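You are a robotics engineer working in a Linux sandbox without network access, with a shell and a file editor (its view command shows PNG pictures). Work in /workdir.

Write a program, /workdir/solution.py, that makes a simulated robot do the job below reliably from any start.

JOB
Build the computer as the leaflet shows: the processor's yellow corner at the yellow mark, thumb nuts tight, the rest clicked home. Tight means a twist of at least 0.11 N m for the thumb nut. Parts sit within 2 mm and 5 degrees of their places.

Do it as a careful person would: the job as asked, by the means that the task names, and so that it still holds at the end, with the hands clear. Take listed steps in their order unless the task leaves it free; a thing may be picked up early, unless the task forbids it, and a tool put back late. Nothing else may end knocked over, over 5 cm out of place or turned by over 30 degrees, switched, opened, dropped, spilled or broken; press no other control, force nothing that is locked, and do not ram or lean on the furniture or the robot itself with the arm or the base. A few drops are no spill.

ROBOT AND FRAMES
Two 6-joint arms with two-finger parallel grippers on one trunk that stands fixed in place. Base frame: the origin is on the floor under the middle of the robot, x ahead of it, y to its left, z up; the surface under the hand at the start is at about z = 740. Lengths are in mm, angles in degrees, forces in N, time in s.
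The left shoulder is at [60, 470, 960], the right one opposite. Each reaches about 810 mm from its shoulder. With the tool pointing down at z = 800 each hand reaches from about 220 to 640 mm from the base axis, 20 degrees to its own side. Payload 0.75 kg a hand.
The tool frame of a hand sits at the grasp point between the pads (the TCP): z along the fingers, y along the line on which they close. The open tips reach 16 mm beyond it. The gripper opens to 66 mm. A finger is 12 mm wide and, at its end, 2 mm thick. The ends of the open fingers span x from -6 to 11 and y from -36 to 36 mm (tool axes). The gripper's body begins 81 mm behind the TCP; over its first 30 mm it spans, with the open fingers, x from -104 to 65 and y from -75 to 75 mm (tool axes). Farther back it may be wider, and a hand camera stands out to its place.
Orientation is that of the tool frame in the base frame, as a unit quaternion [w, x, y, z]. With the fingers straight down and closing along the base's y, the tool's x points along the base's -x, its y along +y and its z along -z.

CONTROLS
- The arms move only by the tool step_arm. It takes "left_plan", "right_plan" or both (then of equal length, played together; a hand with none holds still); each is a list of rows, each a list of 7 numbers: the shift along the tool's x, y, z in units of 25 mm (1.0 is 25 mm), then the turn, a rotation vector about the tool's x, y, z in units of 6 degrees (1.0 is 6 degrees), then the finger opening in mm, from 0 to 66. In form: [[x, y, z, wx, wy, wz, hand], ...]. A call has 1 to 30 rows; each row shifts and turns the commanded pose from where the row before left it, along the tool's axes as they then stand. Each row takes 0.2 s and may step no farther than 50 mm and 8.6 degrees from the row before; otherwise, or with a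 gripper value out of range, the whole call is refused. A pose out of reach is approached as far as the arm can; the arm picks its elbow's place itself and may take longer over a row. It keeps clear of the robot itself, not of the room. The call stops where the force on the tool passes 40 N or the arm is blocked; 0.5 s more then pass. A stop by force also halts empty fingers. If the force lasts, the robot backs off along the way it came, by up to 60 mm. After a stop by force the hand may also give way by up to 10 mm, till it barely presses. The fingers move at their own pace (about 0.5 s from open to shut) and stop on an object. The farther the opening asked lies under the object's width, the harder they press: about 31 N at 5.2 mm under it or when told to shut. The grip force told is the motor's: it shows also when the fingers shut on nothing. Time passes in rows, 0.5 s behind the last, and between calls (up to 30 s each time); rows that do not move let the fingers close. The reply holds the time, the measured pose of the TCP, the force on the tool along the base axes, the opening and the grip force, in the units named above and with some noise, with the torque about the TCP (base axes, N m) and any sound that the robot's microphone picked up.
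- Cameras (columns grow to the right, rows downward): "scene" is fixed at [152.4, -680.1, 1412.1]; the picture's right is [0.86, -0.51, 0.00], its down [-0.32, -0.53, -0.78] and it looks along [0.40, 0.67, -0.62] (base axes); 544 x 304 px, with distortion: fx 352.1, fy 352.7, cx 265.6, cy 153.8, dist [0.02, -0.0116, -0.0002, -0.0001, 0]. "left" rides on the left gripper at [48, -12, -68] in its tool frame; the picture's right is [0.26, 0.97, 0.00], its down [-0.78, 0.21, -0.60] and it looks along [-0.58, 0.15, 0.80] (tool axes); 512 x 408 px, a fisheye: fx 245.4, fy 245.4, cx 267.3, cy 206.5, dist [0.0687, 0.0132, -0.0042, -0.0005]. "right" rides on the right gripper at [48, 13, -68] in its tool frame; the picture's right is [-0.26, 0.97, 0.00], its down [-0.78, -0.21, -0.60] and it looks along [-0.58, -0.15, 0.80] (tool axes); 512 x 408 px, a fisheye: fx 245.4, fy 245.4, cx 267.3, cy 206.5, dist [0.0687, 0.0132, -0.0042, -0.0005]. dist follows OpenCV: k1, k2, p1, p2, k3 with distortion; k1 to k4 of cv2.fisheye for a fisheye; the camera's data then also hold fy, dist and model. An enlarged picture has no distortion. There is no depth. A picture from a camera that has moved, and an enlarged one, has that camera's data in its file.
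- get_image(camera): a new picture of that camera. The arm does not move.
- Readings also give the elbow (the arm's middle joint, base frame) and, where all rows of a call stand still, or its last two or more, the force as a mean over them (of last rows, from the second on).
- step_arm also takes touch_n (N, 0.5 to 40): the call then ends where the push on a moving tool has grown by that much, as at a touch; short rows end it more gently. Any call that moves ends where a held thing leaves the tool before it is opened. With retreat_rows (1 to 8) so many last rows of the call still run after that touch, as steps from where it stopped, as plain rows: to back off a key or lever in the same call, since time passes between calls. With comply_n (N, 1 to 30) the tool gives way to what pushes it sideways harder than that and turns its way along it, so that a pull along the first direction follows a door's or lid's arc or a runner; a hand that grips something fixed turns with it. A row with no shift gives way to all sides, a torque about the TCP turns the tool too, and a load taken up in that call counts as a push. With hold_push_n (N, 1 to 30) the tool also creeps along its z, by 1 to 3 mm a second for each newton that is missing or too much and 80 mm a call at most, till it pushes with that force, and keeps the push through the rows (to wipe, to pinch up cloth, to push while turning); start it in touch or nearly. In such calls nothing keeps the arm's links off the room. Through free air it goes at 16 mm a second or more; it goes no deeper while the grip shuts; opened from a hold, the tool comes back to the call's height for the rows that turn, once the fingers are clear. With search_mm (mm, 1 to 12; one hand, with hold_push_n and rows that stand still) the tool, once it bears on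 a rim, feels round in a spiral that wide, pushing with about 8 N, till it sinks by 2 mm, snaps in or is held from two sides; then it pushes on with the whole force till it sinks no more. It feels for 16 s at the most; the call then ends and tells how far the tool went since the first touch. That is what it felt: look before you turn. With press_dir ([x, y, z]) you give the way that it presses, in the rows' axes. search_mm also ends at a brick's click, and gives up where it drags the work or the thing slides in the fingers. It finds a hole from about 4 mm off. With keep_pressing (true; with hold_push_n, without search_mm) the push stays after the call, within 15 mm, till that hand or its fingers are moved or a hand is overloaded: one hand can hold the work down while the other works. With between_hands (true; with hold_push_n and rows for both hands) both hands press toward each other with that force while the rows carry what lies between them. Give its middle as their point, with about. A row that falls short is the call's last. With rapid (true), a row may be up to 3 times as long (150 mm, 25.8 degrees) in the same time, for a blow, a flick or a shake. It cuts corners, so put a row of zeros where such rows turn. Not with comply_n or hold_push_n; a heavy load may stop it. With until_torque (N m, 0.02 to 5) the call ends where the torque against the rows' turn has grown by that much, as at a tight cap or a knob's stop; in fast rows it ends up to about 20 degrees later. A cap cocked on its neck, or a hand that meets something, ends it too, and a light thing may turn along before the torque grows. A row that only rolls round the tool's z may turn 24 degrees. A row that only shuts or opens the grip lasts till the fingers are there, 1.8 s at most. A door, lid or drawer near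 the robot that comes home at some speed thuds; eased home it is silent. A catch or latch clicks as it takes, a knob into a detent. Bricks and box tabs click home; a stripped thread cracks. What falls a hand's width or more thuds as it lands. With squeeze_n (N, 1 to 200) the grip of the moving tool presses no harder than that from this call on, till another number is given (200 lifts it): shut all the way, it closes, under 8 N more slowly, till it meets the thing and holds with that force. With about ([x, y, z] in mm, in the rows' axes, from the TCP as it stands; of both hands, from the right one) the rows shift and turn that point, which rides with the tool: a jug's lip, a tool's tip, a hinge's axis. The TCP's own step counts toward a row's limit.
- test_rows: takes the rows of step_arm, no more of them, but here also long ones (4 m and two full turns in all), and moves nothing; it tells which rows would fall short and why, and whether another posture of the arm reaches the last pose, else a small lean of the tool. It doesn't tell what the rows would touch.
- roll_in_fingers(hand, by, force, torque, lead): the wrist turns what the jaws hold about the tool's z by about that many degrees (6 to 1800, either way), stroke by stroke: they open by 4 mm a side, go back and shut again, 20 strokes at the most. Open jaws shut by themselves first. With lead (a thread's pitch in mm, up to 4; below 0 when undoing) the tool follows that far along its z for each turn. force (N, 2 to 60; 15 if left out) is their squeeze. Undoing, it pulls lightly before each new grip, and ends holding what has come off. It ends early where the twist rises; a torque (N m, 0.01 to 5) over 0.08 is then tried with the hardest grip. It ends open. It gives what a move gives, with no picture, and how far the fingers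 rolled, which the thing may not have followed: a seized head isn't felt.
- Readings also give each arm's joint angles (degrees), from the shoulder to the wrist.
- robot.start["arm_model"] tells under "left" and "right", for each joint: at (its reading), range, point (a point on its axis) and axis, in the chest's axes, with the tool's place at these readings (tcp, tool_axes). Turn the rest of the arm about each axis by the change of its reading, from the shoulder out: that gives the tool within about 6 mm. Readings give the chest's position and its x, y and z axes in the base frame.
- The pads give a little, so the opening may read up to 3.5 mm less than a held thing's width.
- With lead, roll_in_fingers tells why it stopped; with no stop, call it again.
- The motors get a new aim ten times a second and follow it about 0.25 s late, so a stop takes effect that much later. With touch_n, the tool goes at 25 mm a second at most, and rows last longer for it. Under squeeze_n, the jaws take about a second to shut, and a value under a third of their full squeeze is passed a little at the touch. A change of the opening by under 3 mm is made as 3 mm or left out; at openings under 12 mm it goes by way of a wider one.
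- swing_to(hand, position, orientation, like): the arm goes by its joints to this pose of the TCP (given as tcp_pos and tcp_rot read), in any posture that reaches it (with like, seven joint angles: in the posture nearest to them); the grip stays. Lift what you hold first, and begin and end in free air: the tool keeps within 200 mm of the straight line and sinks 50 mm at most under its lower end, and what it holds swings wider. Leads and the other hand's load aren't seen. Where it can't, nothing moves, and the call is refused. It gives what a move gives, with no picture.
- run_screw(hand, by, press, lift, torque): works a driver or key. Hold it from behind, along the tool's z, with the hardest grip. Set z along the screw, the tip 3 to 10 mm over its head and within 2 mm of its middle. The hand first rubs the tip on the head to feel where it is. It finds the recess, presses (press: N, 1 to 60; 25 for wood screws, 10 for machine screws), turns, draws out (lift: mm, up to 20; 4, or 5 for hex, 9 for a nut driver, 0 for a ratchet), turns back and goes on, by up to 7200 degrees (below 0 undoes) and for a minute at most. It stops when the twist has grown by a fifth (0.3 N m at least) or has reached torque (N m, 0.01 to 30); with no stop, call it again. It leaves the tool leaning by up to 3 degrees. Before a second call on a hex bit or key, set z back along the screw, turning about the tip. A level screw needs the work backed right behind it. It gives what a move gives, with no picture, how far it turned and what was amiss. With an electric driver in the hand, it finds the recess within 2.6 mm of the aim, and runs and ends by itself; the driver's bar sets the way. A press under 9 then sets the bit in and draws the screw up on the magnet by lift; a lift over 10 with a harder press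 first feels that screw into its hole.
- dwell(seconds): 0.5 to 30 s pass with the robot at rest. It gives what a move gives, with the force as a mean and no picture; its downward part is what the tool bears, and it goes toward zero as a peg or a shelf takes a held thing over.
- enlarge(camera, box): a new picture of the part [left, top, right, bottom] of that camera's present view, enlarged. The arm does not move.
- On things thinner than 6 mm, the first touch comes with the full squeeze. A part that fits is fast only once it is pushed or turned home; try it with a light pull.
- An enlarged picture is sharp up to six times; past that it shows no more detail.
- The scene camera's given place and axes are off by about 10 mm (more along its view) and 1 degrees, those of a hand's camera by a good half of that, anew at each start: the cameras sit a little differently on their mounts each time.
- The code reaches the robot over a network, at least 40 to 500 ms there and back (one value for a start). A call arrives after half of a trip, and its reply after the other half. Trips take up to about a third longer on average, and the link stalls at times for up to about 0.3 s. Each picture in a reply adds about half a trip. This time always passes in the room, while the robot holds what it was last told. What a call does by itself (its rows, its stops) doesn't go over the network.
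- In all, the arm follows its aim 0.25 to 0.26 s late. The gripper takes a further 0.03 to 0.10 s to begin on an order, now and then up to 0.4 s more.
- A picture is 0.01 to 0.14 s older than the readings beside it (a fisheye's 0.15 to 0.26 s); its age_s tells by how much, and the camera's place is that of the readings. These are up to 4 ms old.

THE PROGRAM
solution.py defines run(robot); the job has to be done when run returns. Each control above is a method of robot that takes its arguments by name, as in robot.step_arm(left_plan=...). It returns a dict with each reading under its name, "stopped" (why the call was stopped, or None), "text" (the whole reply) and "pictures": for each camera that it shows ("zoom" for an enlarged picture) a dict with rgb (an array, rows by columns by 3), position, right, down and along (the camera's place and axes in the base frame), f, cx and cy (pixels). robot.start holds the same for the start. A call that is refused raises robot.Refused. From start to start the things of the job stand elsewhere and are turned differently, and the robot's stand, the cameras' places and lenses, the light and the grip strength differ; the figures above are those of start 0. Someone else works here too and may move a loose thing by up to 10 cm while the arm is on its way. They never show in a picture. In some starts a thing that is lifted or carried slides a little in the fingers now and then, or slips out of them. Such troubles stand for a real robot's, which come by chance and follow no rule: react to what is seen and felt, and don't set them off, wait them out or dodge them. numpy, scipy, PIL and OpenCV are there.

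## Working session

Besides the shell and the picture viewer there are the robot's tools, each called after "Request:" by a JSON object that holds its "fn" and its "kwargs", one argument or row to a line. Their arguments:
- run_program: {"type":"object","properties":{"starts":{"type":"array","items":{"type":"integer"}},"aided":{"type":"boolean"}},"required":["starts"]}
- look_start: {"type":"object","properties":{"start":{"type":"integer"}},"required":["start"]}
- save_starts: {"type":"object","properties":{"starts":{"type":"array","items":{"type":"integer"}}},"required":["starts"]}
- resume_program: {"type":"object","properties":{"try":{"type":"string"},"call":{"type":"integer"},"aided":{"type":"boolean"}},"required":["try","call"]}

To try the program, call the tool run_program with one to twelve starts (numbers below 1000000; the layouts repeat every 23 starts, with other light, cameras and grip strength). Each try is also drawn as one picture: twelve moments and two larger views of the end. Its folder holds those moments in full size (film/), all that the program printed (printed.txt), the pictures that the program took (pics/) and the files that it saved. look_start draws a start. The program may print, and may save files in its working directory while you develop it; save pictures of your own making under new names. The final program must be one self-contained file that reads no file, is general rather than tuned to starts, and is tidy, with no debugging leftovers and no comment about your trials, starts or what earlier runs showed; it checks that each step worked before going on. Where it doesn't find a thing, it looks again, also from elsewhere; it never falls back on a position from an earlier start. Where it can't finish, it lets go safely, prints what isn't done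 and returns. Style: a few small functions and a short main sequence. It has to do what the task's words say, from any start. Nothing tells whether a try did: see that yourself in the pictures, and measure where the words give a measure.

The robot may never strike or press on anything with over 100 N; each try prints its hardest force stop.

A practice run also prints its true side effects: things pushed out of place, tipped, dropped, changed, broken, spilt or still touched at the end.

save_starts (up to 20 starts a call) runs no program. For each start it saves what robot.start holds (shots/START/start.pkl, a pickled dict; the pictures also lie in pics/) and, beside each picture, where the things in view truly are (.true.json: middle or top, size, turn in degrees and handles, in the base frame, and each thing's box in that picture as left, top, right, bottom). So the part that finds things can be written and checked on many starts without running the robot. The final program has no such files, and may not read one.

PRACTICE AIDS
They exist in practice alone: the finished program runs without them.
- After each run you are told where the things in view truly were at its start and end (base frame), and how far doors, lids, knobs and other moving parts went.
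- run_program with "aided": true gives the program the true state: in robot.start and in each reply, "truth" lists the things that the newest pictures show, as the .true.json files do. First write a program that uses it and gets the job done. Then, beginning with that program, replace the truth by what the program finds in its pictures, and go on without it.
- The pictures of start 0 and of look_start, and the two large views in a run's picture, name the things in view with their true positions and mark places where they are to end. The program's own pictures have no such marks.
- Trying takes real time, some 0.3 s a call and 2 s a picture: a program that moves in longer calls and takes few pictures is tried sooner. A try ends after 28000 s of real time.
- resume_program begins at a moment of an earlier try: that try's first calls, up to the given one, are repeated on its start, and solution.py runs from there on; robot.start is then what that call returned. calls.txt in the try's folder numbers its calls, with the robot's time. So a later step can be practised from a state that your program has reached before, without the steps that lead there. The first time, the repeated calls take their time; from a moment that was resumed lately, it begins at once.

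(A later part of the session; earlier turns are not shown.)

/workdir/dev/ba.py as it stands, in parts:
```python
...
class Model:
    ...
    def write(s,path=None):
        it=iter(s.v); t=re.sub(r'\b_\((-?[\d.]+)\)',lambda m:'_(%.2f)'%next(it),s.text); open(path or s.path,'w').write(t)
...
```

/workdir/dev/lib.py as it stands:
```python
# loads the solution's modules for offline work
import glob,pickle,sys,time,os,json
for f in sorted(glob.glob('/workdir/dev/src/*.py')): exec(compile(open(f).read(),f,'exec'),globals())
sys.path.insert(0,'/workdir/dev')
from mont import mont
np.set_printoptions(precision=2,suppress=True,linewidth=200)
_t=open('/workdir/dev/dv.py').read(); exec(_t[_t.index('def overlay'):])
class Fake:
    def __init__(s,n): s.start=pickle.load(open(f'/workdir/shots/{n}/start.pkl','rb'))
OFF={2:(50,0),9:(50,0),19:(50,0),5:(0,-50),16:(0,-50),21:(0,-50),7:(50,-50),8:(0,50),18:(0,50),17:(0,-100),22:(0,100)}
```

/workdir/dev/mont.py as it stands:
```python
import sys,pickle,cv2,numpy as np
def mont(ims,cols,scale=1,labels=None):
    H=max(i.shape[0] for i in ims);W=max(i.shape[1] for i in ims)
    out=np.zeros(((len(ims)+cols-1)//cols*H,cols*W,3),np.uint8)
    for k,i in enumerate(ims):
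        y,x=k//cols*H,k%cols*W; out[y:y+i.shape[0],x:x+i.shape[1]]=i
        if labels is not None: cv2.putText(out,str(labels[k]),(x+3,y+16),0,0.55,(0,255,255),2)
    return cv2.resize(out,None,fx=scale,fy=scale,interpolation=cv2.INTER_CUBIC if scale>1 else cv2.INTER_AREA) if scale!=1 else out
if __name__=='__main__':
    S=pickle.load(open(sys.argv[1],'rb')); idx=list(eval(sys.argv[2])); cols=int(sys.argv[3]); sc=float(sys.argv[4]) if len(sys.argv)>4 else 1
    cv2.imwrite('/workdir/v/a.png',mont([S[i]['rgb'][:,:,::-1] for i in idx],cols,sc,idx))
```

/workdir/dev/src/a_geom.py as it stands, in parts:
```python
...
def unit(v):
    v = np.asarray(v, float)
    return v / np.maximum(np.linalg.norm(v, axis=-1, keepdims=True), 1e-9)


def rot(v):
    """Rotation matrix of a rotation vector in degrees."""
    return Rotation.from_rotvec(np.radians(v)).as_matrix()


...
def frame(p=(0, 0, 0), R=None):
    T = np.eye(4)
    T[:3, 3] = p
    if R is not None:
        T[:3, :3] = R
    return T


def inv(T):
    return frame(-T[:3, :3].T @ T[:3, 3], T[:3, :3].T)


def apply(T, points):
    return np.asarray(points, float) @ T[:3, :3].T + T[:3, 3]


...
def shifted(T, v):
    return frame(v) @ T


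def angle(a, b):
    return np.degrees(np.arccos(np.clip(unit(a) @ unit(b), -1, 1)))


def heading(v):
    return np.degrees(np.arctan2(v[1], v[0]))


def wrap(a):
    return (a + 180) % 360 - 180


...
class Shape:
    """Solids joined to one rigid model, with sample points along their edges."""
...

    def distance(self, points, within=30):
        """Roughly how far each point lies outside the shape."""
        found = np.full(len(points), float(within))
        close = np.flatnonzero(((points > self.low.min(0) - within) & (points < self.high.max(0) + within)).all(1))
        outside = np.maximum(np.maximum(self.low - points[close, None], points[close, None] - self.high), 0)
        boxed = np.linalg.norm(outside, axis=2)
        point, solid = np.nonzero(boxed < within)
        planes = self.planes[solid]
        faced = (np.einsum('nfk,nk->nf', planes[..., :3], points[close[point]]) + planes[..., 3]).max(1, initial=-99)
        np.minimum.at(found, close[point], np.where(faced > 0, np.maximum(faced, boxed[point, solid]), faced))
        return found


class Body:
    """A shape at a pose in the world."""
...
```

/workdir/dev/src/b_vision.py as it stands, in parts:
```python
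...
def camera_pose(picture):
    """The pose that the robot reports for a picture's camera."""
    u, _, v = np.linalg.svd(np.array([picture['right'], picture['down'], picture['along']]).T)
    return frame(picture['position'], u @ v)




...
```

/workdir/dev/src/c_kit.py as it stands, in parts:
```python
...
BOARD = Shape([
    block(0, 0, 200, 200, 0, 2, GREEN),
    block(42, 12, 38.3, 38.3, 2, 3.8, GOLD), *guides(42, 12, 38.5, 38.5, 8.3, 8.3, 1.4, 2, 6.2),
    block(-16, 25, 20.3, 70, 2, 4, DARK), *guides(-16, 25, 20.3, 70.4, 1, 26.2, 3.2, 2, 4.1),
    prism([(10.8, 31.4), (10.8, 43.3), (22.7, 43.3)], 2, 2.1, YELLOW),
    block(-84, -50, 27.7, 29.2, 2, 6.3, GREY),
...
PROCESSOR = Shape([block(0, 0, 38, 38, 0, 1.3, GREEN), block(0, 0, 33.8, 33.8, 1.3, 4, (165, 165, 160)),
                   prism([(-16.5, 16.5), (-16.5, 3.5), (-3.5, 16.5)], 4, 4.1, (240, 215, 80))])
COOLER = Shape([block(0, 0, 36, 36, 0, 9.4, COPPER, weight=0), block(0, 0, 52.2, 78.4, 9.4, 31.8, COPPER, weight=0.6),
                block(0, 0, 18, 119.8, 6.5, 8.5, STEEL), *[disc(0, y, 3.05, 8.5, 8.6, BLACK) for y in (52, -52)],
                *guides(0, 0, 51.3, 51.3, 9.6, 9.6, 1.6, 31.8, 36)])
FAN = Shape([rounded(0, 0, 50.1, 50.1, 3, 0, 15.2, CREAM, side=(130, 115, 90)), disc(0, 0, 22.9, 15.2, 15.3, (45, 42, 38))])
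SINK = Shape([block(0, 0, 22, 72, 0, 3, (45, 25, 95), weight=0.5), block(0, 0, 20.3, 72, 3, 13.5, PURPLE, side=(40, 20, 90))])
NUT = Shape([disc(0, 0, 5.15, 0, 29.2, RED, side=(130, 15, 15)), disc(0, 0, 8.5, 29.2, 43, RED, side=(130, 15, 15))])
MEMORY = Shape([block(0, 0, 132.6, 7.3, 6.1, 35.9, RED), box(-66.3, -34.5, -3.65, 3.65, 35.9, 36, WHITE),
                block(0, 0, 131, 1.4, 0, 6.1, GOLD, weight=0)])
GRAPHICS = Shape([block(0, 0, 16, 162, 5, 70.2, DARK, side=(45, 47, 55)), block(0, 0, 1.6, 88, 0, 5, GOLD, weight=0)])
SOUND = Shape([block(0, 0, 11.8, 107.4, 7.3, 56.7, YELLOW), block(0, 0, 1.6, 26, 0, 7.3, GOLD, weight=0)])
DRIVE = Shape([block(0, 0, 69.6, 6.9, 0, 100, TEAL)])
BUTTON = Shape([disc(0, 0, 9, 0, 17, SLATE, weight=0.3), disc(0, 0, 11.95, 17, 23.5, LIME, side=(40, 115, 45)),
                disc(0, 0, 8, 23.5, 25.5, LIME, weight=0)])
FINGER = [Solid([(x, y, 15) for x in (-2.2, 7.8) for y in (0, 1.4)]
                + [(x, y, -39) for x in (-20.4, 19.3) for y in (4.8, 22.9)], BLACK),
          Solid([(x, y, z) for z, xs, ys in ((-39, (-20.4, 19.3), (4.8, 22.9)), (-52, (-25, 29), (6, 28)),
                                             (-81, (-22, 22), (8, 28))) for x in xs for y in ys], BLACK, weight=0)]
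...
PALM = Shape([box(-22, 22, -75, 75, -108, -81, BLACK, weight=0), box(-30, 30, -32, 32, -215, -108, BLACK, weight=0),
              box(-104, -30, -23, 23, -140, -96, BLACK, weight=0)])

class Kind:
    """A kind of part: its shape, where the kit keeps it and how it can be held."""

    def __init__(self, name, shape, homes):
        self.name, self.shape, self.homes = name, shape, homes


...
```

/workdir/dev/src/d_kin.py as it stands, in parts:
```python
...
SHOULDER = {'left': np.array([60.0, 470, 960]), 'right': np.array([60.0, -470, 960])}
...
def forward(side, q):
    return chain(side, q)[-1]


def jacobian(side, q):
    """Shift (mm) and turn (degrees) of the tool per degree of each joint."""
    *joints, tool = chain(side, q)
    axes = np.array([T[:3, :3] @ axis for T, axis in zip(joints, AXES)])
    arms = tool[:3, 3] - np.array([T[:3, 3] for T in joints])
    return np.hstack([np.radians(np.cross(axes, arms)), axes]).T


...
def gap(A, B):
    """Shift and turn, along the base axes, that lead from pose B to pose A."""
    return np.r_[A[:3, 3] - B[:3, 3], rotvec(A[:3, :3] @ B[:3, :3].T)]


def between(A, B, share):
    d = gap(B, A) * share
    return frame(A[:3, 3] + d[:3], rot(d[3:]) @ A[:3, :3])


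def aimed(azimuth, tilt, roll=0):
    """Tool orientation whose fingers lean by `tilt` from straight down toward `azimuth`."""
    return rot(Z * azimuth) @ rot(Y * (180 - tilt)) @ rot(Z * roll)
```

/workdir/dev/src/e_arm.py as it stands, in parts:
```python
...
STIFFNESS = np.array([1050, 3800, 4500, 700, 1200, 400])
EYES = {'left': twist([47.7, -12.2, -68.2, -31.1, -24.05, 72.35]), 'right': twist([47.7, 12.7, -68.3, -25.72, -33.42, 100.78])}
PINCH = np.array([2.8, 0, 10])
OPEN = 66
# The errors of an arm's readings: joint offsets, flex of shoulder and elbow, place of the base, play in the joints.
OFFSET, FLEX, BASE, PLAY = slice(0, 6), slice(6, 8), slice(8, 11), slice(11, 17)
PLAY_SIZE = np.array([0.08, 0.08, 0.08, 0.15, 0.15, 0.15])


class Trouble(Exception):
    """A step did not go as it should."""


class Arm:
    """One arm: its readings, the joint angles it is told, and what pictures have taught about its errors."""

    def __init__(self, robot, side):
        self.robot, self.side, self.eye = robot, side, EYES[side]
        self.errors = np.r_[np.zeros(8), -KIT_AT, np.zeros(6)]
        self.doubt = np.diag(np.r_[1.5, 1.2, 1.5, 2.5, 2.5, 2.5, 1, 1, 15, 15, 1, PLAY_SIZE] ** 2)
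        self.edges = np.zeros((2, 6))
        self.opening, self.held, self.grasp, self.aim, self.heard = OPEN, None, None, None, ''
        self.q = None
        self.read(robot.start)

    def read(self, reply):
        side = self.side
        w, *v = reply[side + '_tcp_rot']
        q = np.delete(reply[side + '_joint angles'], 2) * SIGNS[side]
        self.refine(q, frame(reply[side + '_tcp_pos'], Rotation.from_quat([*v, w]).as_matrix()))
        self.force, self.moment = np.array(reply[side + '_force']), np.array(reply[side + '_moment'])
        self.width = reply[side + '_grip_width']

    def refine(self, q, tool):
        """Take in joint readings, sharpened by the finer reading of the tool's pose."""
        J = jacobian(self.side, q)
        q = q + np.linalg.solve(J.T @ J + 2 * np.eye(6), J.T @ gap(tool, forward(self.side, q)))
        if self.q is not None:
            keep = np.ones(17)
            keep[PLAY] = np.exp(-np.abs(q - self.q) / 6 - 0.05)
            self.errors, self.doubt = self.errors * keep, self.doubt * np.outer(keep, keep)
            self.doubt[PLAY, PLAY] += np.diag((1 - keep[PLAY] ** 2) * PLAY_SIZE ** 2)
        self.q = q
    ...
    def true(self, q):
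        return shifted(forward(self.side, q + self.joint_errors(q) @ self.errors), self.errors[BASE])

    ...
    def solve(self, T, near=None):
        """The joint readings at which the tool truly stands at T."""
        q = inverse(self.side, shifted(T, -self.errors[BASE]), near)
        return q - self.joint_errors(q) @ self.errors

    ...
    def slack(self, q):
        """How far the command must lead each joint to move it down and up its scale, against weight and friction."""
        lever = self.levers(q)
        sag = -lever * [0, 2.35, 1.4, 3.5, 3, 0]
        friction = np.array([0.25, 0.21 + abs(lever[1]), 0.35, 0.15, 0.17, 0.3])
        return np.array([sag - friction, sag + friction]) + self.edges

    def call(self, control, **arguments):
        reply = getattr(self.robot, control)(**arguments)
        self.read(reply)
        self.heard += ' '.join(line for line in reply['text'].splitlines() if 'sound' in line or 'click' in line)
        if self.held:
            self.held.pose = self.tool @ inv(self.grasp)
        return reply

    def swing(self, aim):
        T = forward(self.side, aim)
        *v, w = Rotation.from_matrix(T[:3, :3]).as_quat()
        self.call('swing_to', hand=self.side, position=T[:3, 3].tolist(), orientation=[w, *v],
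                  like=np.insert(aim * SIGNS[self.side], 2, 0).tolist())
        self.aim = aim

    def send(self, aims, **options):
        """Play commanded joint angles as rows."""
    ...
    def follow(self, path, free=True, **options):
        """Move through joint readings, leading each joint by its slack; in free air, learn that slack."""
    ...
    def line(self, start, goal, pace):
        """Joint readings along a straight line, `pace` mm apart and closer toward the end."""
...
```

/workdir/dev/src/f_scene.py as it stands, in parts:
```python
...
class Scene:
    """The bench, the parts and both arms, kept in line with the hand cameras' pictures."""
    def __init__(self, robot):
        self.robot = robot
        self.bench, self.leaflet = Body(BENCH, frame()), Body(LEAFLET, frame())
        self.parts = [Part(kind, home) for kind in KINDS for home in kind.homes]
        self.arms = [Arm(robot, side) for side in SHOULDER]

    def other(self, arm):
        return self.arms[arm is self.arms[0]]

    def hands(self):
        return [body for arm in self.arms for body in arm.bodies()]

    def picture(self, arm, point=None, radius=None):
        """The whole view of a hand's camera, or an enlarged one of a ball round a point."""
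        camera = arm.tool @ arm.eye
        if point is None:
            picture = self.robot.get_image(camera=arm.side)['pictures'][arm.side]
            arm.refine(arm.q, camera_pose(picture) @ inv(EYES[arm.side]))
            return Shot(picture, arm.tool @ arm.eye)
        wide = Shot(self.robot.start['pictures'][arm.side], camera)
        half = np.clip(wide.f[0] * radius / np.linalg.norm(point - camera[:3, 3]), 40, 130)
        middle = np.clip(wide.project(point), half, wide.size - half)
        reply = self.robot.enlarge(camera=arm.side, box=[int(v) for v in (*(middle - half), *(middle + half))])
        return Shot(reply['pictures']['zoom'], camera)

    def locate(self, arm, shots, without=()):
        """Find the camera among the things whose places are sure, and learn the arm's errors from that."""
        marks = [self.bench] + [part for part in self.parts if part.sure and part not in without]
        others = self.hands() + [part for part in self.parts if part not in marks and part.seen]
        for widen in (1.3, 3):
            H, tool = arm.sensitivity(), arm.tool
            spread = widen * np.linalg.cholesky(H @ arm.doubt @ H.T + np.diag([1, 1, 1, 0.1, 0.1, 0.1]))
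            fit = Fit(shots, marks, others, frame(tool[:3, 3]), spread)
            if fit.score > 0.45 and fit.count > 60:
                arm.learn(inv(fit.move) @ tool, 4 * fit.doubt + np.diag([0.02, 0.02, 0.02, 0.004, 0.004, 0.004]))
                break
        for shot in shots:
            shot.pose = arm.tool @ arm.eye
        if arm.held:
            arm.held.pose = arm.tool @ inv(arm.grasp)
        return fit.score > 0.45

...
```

```bash
cd /workdir/dev; python3 - <<'E'
p='src/a_geom.py'; t=open(p).read()
t=t.replace('''    def distance(self, points, within=30):''','''    def skin(self, spacing):
        """Points spread over the surface, corners included."""
        points = []
        for s in self.solids:
            for corners in s.points[ConvexHull(s.points).simplices]:
                n = int(np.linalg.norm(corners - corners[[1, 2, 0]], axis=1).max() / spacing * 1.5) + 1
                points += [np.array([i, j, n - i - j]) @ corners / n for i in range(n + 1) for j in range(n + 1 - i)]
        points = np.array(points)
        points = points[np.unique((points / spacing).round(), axis=0, return_index=True)[1]]
        return np.vstack([points] + [s.points for s in self.solids if len(s.points) <= 8])

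    def distance(self, points, within=30):''')
open(p,'w').write(t)
p='src/c_kit.py'; t=open(p).read()
t=t[:t.index('class Kind:')]
t+='''PINCH = np.array([2.8, 0, 10])


class Grasp:
    """A way to hold a part: the tool's pose in the part's frame, the width held, and how much to shun it."""

    def __init__(self, pose, width, cost, skew=0):
        self.pose, self.width, self.cost, self.skew = pose, width, cost, skew


def pinches(point, axis, width, way=-Z, tilts=range(-60, 61, 5), skews=(0,), cost=0.0):
    """Grasps that close along `axis` and reach as deep as `point` along `way`, tilted about that axis and skewed."""
    found = []
    for tilt in tilts:
        along = rot(np.multiply(axis, tilt)) @ way
        middle = point - 5 * way * (np.cos(np.radians(tilt)) + abs(np.sin(np.radians(tilt))))
        for across in (axis, -axis):
            for skew in skews:
                R = rot(way * skew) @ np.array([np.cross(across, along), across, along]).T
                found.append(Grasp(frame(middle - R @ PINCH, R), width, cost + abs(tilt) / 60 + abs(skew) / 5, skew))
    return found


def slid(point, along, offsets, price, *how, **more):
    """The same pinches at several offsets along a line, at a price for each mm."""
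    return [g for d in offsets for g in pinches(np.array(point) + d * along, *how, cost=price * abs(d), **more)]


def round_pinches(z, width, **more):
    return [g for turn in range(0, 180, 15) for g in pinches(z * Z, rot(Z * turn) @ Y, width, **more)]


class Kind:
    """A kind of part: its shape, where the kit keeps it, how it can be held, and the turns that leave it alike."""

    def __init__(self, name, shape, homes, grasps, turns=(0,)):
        self.name, self.shape, self.homes, self.grasps, self.turns = name, shape, homes, grasps, turns
        self.skin = shape.skin(max(5, shape.radius / 8))


SKEWS = (0, -6, 6, -12, 12, -18, 18, -24, 24)
ANY_TURN = range(0, 360, 15)
KINDS = {kind.name: kind for kind in (
    Kind('motherboard', BOARD, [(50, 290, 12)], slid((12, 88.1, 8), X, (0, -10), 0.02, Y, 23.8)),
    Kind('processor', PROCESSOR, [(-115, 210, 10)],
         [g for a, b in ((X, Y), (Y, X)) for g in slid((0, 0, -0.7), a, (0, -4, 4), 0.1, b, 38, skews=SKEWS)]),
    Kind('cooler', COOLER, [(-115, 330, 0)], slid((0, 0, 18), Y, (0, -10, 10, -20, 20), 0.05, X, 52.2, skews=SKEWS), (0, 180)),
    Kind('thumb nut', NUT, [(-120, y, 0) for y in (135, 83, 31, -21)], round_pinches(30.5, 17.5), ANY_TURN),
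    Kind('fan', FAN, [(-120, -90, 0)],
         [g for a, b in ((X, Y), (Y, X)) for g in slid((0, 0, 4), a, (0, -7, 7), 0.05, b, 50, skews=SKEWS)], (0, 90, 180, 270)),
    Kind('heat sink', SINK, [(-135, -185, 0)], slid((0, 0, 4), Y, (0, -12, 12, -24, 24), 0.03, X, 20.3), (0, 180)),
    Kind('memory stick', MEMORY, [(90, -195, 2), (90, -240, 2)], slid((0, 0, 18), X, range(-45, 46, 15), 0.03, Y, 7.3)),
    Kind('sound card', SOUND, [(-85, -320.7, 2)], slid((0, 0, 36), Y, range(-30, 31, 15), 0.03, X, 11.8)),
    Kind('graphics card', GRAPHICS, [(-20, -317.6, 2)], slid((0, 0, 48), Y, range(-45, 46, 15), 0.03, X, 16)),
    Kind('power button', BUTTON, [(-140, -290, 0)], round_pinches(18, 24), ANY_TURN),
    Kind('drive', DRIVE, [(110, -300, 0), (110, -360, 0)], slid((0, 0, 78), X, (0, -15, 15), 0.03, Y, 6.9)))}


class Part(Body):
    """A part; `seen` tells that its place is roughly known, `sure` that it can serve as a landmark."""

    def __init__(self, kind, home):
        super().__init__(kind.shape, frame(home))
        self.kind, self.seen, self.sure, self.fitted = kind, True, True, False
'''
open(p,'w').write(t)
p='src/e_arm.py'; t=open(p).read()
t=t.replace("PINCH = np.array([2.8, 0, 10])\n","")
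t=t.replace("        self.q = None\n        self.read(robot.start)\n","""        self.q, self.synced = None, False
        self.read(robot.start)
        self.aim = self.q + self.slack(self.q).mean(0)
        self.told_eye = inv(forward(side, self.q)) @ camera_pose(robot.start['pictures'][side])
        self.sample = {key: value for key, value in robot.start['pictures'][side].items()}
""")
t=t.replace("self.held.pose = self.tool @ inv(self.grasp)","self.held.pose = self.tool @ inv(self.grasp.pose)")
t=t.replace("        self.aim = aim\n\n    def send","        self.aim, self.synced = aim, True\n\n    def send")
t+='''
    def bear(self, point, force):
        """The lead of each joint that makes a point of the tool push with a force."""
        lever = self.tool[:3, :3] @ point
        J = jacobian(self.side, self.q)
        return (np.degrees(J[:3]).T @ force + J[3:].T @ np.cross(lever, force)) / STIFFNESS

    def press(self, point, force, rows=4):
        """Push a point of the tool with a force from where it stands, and wait for it to give."""
        sag = self.slack(self.q)
        lead = self.bear(point, force)
        lead = lead + sag.mean(0) + np.clip(lead, *(sag - sag.mean(0)))
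        self.send(list(np.linspace(self.aim, self.q + lead, rows + 1)[1:]) + [self.q + lead])

    def relax(self):
        self.send(np.linspace(self.aim, self.q + self.slack(self.q).mean(0), 4)[1:])
'''
open(p,'w').write(t)
p='src/f_scene.py'; t=open(p).read()
t=t.replace("for kind in KINDS for","for kind in KINDS.values() for").replace("inv(EYES[arm.side])","inv(arm.told_eye)").replace("self.robot.start['pictures'][arm.side], camera","arm.sample, camera").replace("inv(arm.grasp)","inv(arm.grasp.pose)")
t+='''
    def measure(self, part, shots, spread, base=None, search=True):
        """Fit a part's pose to the shots; tells how well it matched."""
        others = self.hands() + [self.bench] + [other for other in self.parts if other is not part and other.seen]
        base = frame(apply(part.pose, part.shape.middle)) if base is None else base
        fit = Fit(shots, [part], others, base, spread, search)
        if fit.score > 0.4 and fit.count > 12:
            part.pose = fit.move @ part.pose
        return fit.score if fit.count > 12 else 0.0

    def measure_held(self, arm, shots, spread=(1.5, 0.8, 1.5, 1.5, 3, 1.5)):
        tool = arm.tool
        score = self.measure(arm.held, shots, spread, tool @ frame(PINCH))
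        arm.grasp.pose = inv(arm.held.pose) @ tool
        return score
'''
open(p,'w').write(t)
E
cat > src/g_plan.py <<'E'


# ---------------------------------------------------------------- planning

TIP_SKIN, ROOT_SKIN, PALM_SKIN = Shape(FINGER[:1]).skin(4), Shape(FINGER[1:]).skin(10), PALM.skin(12)
BALL = unit([(x, y, z) for x in (-1, 0, 1) for y in (-1, 0, 1) for z in (-1, 0, 1) if x or y or z])


def hand_skin(arm, opening):
    """Points on a hand in the tool frame, and the room that each of them wants."""
    fingers = [(skin + Y * opening / 2) * [1, s, 1] for skin in (TIP_SKIN, ROOT_SKIN) for s in (1, -1)]
    camera = apply(EYES[arm.side], 10.5 * BALL - 11 * Z)
    points = np.vstack(fingers + [camera, PALM_SKIN])
    return points, np.interp(points[:, 2], [-100, -60, 0], [5, 3.5, 0])


def room(scene, arm, tool, opening, moved=None):
    """The room that a hand has to spare at a pose, with some parts put at other poses."""
    points, wanted = hand_skin(arm, opening)
    points, moved = apply(tool, points), moved or {}
    bodies = [scene.bench, scene.leaflet] + [Body(p.shape, moved.get(p, p.pose)) for p in scene.parts if p.seen or p in moved]
    return min((body.distance(points) - wanted).min() for body in bodies)


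def headroom(scene, arm, tool):
    """The room round a hand and its load on the way somewhere."""
    points = hand_skin(arm, arm.width)[0][::3]
    if arm.held:
        points = np.vstack([points, apply(inv(arm.grasp.pose), arm.held.kind.skin)])
    points = apply(tool, points)
    bodies = [scene.bench, scene.leaflet] + [p for p in scene.parts if p.seen and p is not arm.held]
    return min(body.distance(points).min() for body in bodies)


def gape(grasp):
    """How far to open the fingers round a part."""
    return min(OPEN, grasp.width + 11 + grasp.width * abs(grasp.skew) / 60)


def reach_cost(arm, tool):
    """What it costs to work at a pose: infinite out of reach, and more near the joints' limits."""
    margin = min(arm.margin(tool), arm.margin(shifted(tool, 25 * Z)) + 2) if arm.margin(tool) > 0 else -1
    return 3 * np.exp(-margin / 2.5) if margin > 0 else np.inf


def room_cost(scene, arm, part, pose, grasp):
    spare = min(room(scene, arm, shifted(pose @ grasp.pose, lift * Z), gape(grasp), {part: pose}) for lift in (0, 14))
    return 2 * np.exp(-spare) if spare > 0 else np.inf


def travel(scene, arm, goal):
    """Carry a hand to a pose, high enough to clear everything."""
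    start = arm.tool
    for height in np.arange(min(start[2, 3], goal[2, 3]), 330, 15):
        high = [shifted(T, Z * max(0, height - T[2, 3])) for T in (start, goal)]
        ends = arm.solve(high[0], arm.q), arm.solve(high[1])
        count = int(max(np.abs(ends[1] - ends[0]).max() / 7, np.linalg.norm(gap(*high)[:3]) / 30)) + 2
        across = list(np.linspace(*ends, count))
        if all(headroom(scene, arm, arm.true(q)) > 24 for q in across):
            break
    if high[0][2, 3] > start[2, 3] + 1:
        arm.follow(arm.line(start, high[0], 15)[:-2])
    if not arm.synced:
        arm.swing(arm.q + arm.slack(arm.q).mean(0))
    down = [arm.solve(between(high[1], goal, s), ends[1]) for s in np.linspace(0, 1, int((high[1] - goal)[2, 3] / 15) + 2)]
    if min(abs(q[4]) for q in across) < 12:
        for q in across[4::5] + across[-1:]:
            arm.swing(q + arm.slack(q).mean(0))
        across = []
    arm.follow(across + down)


def park(scene, arm):
    side = np.sign(SHOULDER[arm.side][1])
    travel(scene, arm, frame(arm.shoulder + [230, -60 * side, 20], aimed(-15 * side, 0)))


def plan_direct(scene, part, goal, arms=None):
    """The best hand, grasp and final pose for taking a part straight to its goal."""
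    options = []
    for arm in arms or scene.arms:
        for grasp in part.kind.grasps:
            cost = grasp.cost + reach_cost(arm, part.pose @ grasp.pose)
            for turn in part.kind.turns if cost < np.inf else ():
                end = goal @ frame(R=rot(Z * turn))
                options.append((cost + reach_cost(arm, end @ grasp.pose) + abs(wrap(turn)) / 900, arm, grasp, end))
    best = (np.inf,)
    for cost, arm, grasp, end in sorted(options, key=lambda option: option[0])[:400]:
        if cost >= best[0]:
            break
        cost += room_cost(scene, arm, part, end, grasp)
        if cost < best[0]:
            cost += room_cost(scene, arm, part, part.pose, grasp)
        if cost < best[0]:
            best = cost, arm, grasp, end
    return best
E
cat > t17.py <<'E'
exec(open('lib.py').read())
B=frame((45,40,18))
steps=[('motherboard',B),('thumb nut',B@frame((-90,-90,2))),('thumb nut',B@frame((90,90,2))),('processor',B@frame((42,12,4))),('cooler',B@frame((42,12,8))),('thumb nut',B@frame((42,-40,16.5))),('thumb nut',B@frame((42,64,16.5))),
 ('heat sink',B@frame((-16,25,4))),('fan',B@frame((42,12,40))),('memory stick',B@frame((31,-65,2))),('memory stick',B@frame((31,-87,2))),('sound card',B@frame((-88,38,2))),('graphics card',B@frame((-52,10,2))),('power button',frame((-30,-110,11))),('drive',frame((95,-94,10))),('drive',frame((95,-126,10)))]
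for off in eval(sys.argv[1]):
    sc=Scene(Fake(29)); print(off)
    for a in sc.arms: a.errors[BASE]-=[*off,0]
    for name,goal in steps:
        if name=='thumb nut':
            p=[p for p in sc.parts if p.kind.name==name and not p.fitted][0]; p.pose=goal; p.fitted=True; continue
        p=[p for p in sc.parts if p.kind.name==name and not p.fitted][0]; t=time.time()
        b=plan_direct(sc,p,goal)
        if b[0]<np.inf:
            c,a,g,e=b; T=e@g.pose
            print('  %-14s %.1f %-5s tilt %.0f az %.0f skew %d cam %s off %s margin %.1f room %.1f'%(name,c,a.side,angle(T[:3,2],-Z),heading(T[:3,2]),g.skew,'up' if T[2,0]>0 else 'dn',apply(g.pose,PINCH).round(0),a.margin(T),room(sc,a,T,gape(g),{p:e})),a.solve(T).round(0),'%.1fs'%(time.time()-t))
        else: print('  ',name,'NONE')
        p.pose=goal; p.fitted=True
E
python3 t17.py "[(0,0),(50,0),(0,-50),(50,-50),(0,100)]"
```

```text
(0, 0)
  motherboard    0.3 left  tilt 15 az 0 skew 0 cam dn off [12. 88. 14.] margin 11.0 room 5.5 [-39.  58.  48.  11.  62. -43.] 0.1s
  processor      2.0 left  tilt 50 az 0 skew 0 cam dn off [0. 0. 6.] margin 4.1 room 1.3 [-50.  65.  49.  56.  45. -84.] 2.4s
  cooler         2.7 left  tilt 50 az -84 skew -6 cam up off [ 0.  0. 25.] margin 3.9 room 3.6 [-28.  65.  44. -54.  51. -96.] 2.0s
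   heat sink NONE
  fan            1.1 left  tilt 45 az -0 skew 0 cam up off [ 0.  0. 11.] margin 8.0 room 4.2 [-49.  61.  46.  45.  49. 108.] 2.9s
  memory stick   0.8 right tilt 35 az 0 skew 0 cam up off [ 0.  0. 25.] margin 7.5 room 5.2 [  47.   61.   46.  -32.   52. -117.] 0.3s
  memory stick   2.5 right tilt 15 az 0 skew 0 cam dn off [-30.   0.  24.] margin 5.2 room 0.7 [ 43.  64.  34. -11.  71.  45.] 1.2s
  sound card     0.6 right tilt 30 az 90 skew 0 cam up off [ 0.  0. 43.] margin 10.3 room 5.5 [ 47.  59.  45.  25.  56. 126.] 0.3s
  graphics card  0.6 right tilt 30 az 90 skew 0 cam up off [ 0.  0. 55.] margin 9.1 room 5.5 [ 42.  60.  41.  25.  61. 123.] 0.3s
  power button   0.1 right tilt 0 az 0 skew 0 cam dn off [ 0.  0. 23.] margin 21.6 room 3.6 [ 40.  47.  68.   0.  65. -80.] 7.6s
  drive          0.4 right tilt 20 az 0 skew 0 cam up off [ 0.  0. 84.] margin 12.0 room 5.5 [  38.   57.   40.  -13.   68. -139.] 0.1s
  drive          0.3 right tilt 15 az 0 skew 0 cam dn off [ 0.  0. 84.] margin 12.4 room 5.5 [34. 57. 39. -9. 72. 36.] 0.1s
(50, 0)
  motherboard    0.6 left  tilt 30 az 0 skew 0 cam up off [12. 88. 15.] margin 10.2 room 5.5 [-39.  59.  51.  25.  49. 127.] 0.1s
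  processor      7.2 left  tilt 45 az -18 skew 18 cam dn off [-4.  0.  6.] margin 1.6 room 0.9 [-42.  67.  41.  32.  34. -45.] 2.4s
  cooler         8.2 left  tilt 55 az -66 skew -24 cam up off [ 0. 20. 25.] margin 5.4 room 1.2 [-27.  64.  51. -63.  35. -97.] 2.2s
   heat sink NONE
  fan            6.7 left  tilt 55 az -72 skew -18 cam dn off [ 0.  7. 11.] margin 1.4 room 4.2 [-27.  68.  38. -55.  45.  76.] 2.6s
  memory stick   2.2 right tilt 45 az 0 skew 0 cam dn off [-15.   0.  25.] margin 2.9 room 5.5 [ 46.  66.  40. -43.  48.  69.] 0.5s
   memory stick NONE
  sound card     1.1 right tilt 50 az 90 skew 0 cam dn off [ 0.  0. 43.] margin 5.8 room 5.5 [ 40.  63.  45.  52.  48. -78.] 0.2s
  graphics card  1.5 right tilt 50 az 90 skew 0 cam up off [  0. -15.  55.] margin 6.3 room 5.5 [34. 63. 44. 53. 53. 98.] 0.3s
  power button   0.1 right tilt 0 az 0 skew 0 cam dn off [ 0.  0. 23.] margin 13.0 room 3.6 [ 36.  56.  51.   0.  73. 156.] 6.5s
  drive          0.7 right tilt 35 az 0 skew 0 cam up off [ 0.  0. 85.] margin 10.1 room 5.5 [  38.   59.   41.  -26.   54. -132.] 0.1s
  drive          0.6 right tilt 30 az 0 skew 0 cam dn off [ 0.  0. 85.] margin 11.7 room 4.9 [ 34.  57.  42. -19.  57.  41.] 0.1s
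(0, -50)
  motherboard    0.5 left  tilt 25 az 0 skew 0 cam up off [12. 88. 15.] margin 8.4 room 5.5 [-45.  61.  46.  21.  57. 126.] 0.1s
  processor      4.8 right tilt 50 az 78 skew 12 cam dn off [0. 0. 6.] margin 2.9 room 1.3 [ 31.  66.  46.  55.  43. -80.] 2.3s
  cooler         6.0 left  tilt 45 az -72 skew -18 cam dn off [ 0. 20. 25.] margin 4.8 room 3.1 [-34.  64.  43. -40.  42.  61.] 2.2s
   heat sink NONE
  fan            1.2 right tilt 50 az 0 skew 0 cam up off [ 0.  0. 11.] margin 5.7 room 4.2 [  51.   63.   44.  -52.   49. -101.] 2.4s
  memory stick   0.6 right tilt 30 az 0 skew 0 cam up off [ 0.  0. 25.] margin 15.1 room 3.5 [  43.   54.   59.  -27.   48. -122.] 0.3s
  memory stick   1.3 right tilt 15 az 0 skew 0 cam dn off [ 0.  0. 24.] margin 8.9 room 0.8 [ 37.  60.  42. -10.  66.  40.] 0.6s
  sound card     0.3 right tilt 15 az 90 skew 0 cam up off [ 0.  0. 42.] margin 11.8 room 5.5 [ 47.  57.  44.  11.  68. 133.] 0.2s
  graphics card  0.3 right tilt 15 az 90 skew 0 cam up off [ 0.  0. 54.] margin 10.3 room 5.5 [ 42.  59.  39.  12.  72. 130.] 0.3s
  power button   0.1 right tilt 0 az 0 skew 0 cam dn off [ 0.  0. 23.] margin 27.2 room 3.6 [35. 42. 79.  0. 60. 65.] 7.2s
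  drive          0.3 right tilt 15 az 0 skew 0 cam dn off [ 0.  0. 84.] margin 15.9 room 5.5 [32. 53. 46. -9. 68. 35.] 0.1s
  drive          0.2 right tilt 10 az 0 skew 0 cam dn off [ 0.  0. 84.] margin 16.4 room 5.5 [29. 53. 46. -5. 73. 30.] 0.1s
(50, -50)
  motherboard    1.1 left  tilt 50 az 0 skew 0 cam dn off [12. 88. 15.] margin 6.4 room 5.5 [-47.  63.  52.  57.  42. -83.] 0.1s
   processor NONE
   cooler NONE
   heat sink NONE
  fan            3.9 right tilt 60 az 6 skew -6 cam up off [-7.  0. 11.] margin 2.0 room 4.2 [ 48.  67.  43. -67.  39. -95.] 1.8s
  memory stick   0.8 right tilt 40 az 0 skew 0 cam up off [ 0.  0. 25.] margin 9.2 room 5.5 [  41.   60.   51.  -38.   44. -117.] 0.2s
  memory stick   2.8 right tilt 15 az 0 skew 0 cam dn off [-45.   0.  24.] margin 7.4 room 0.7 [ 37.  62.  39. -10.  68.  40.] 1.0s
  sound card     0.6 right tilt 30 az 90 skew 0 cam up off [ 0.  0. 43.] margin 9.5 room 5.5 [ 40.  59.  44.  27.  59. 119.] 0.2s
  graphics card  0.7 right tilt 35 az 90 skew 0 cam up off [ 0.  0. 55.] margin 8.7 room 5.5 [ 34.  60.  42.  33.  61. 112.] 0.3s
  power button   0.1 right tilt 0 az 0 skew 0 cam dn off [ 0.  0. 23.] margin 19.8 room 3.6 [ 32.  49.  64.   0.  67. 137.] 6.8s
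  drive          0.5 right tilt 25 az 0 skew 0 cam dn off [ 0.  0. 85.] margin 10.6 room 5.5 [ 32.  58.  38. -14.  63.  36.] 0.1s
  drive          0.4 right tilt 20 az 0 skew 0 cam dn off [ 0.  0. 84.] margin 11.3 room 5.5 [ 28.  58.  38. -10.  67.  30.] 0.1s
(0, 100)
  motherboard    0.0 left  tilt 0 az 0 skew 0 cam dn off [12. 88. 13.] margin 14.2 room 5.5 [-28.  55.  54.   0.  72. -28.] 0.1s
  processor      0.9 left  tilt 15 az 0 skew 0 cam up off [0. 0. 5.] margin 8.9 room 1.3 [-36.  60.  45.  10.  63. 141.] 2.3s
  cooler         0.5 left  tilt 25 az -90 skew 0 cam up off [ 0.  0. 25.] margin 8.8 room 5.5 [ -25.   60.   43.  -24.   67. -107.] 2.2s
  heat sink      1.4 left  tilt 25 az -90 skew 0 cam dn off [ 0. 24. 11.] margin 22.9 room 2.5 [-25.  46.  75. -29.  52.  82.] 0.8s
  fan            0.3 left  tilt 15 az 0 skew 0 cam up off [ 0.  0. 10.] margin 12.1 room 4.2 [-36.  57.  44.   9.  67. 142.] 3.3s
   memory stick NONE
   memory stick NONE
  sound card     2.7 right tilt 55 az 90 skew 0 cam up off [  0. -30.  43.] margin 3.2 room 3.3 [ 47.  66.  44.  58.  41. 101.] 0.2s
  graphics card  2.6 right tilt 55 az 90 skew 0 cam up off [  0. -45.  55.] margin 5.9 room 5.5 [41. 63. 47. 60. 45. 97.] 0.2s
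  power button   0.2 right tilt 5 az 75 skew 0 cam up off [ 0.  0. 23.] margin 8.8 room 3.7 [ 46.  60.  42.   3.  73. 150.] 4.1s
  drive          1.2 right tilt 55 az 0 skew 0 cam up off [ 0.  0. 85.] margin 6.4 room 5.5 [ 52.  63.  44. -58.  50. -99.] 0.1s
  drive          0.8 right tilt 40 az 0 skew 0 cam dn off [ 0.  0. 85.] margin 9.2 room 3.8 [ 47.  60.  41. -35.  55.  61.] 0.1s
```

```bash
cd /workdir; ls; ls dev dev/src; wc -l dev/src/*; cat dev/lib.py
```

```text
dev
pics
runs
shots
solution.py
start0
tab.py
v
dev:
ba.py
base0.py
dv.py
e1.py
e2.py
e3.py
e4.py
e5.py
geom.py
he29.pkl
kin.py
kit.py
kit_p.py
kit_p2.py
kit_p3.py
kit_p4.py
lib.py
mont.py
poses29.pkl
poses29_a.pkl
src
t1.py
t10.py
t11.py
t12.py
t13.py
t14.py
t15.py
t16.py
t17.py
t2.py
t3.py
t4.py
t5.py
t6.py
t7.py
t8.py
t9.py
vision.py

dev/src:
a_geom.py
b_vision.py
c_kit.py
d_kin.py
e_arm.py
f_scene.py
g_plan.py
  197 dev/src/a_geom.py
  212 dev/src/b_vision.py
  145 dev/src/c_kit.py
   65 dev/src/d_kin.py
  201 dev/src/e_arm.py
   96 dev/src/f_scene.py
   96 dev/src/g_plan.py
 1012 total
# loads the solution's modules for offline work
import glob,pickle,sys,time,os,json
for f in sorted(glob.glob('/workdir/dev/src/*.py')): exec(compile(open(f).read(),f,'exec'),globals())
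sys.path.insert(0,'/workdir/dev')
from mont import mont
np.set_printoptions(precision=2,suppress=True,linewidth=200)
_t=open('/workdir/dev/dv.py').read(); exec(_t[_t.index('def overlay'):])
class Fake:
    def __init__(s,n): s.start=pickle.load(open(f'/workdir/shots/{n}/start.pkl','rb'))
OFF={2:(50,0),9:(50,0),19:(50,0),5:(0,-50),16:(0,-50),21:(0,-50),7:(50,-50),8:(0,50),18:(0,50),17:(0,-100),22:(0,100)}
```

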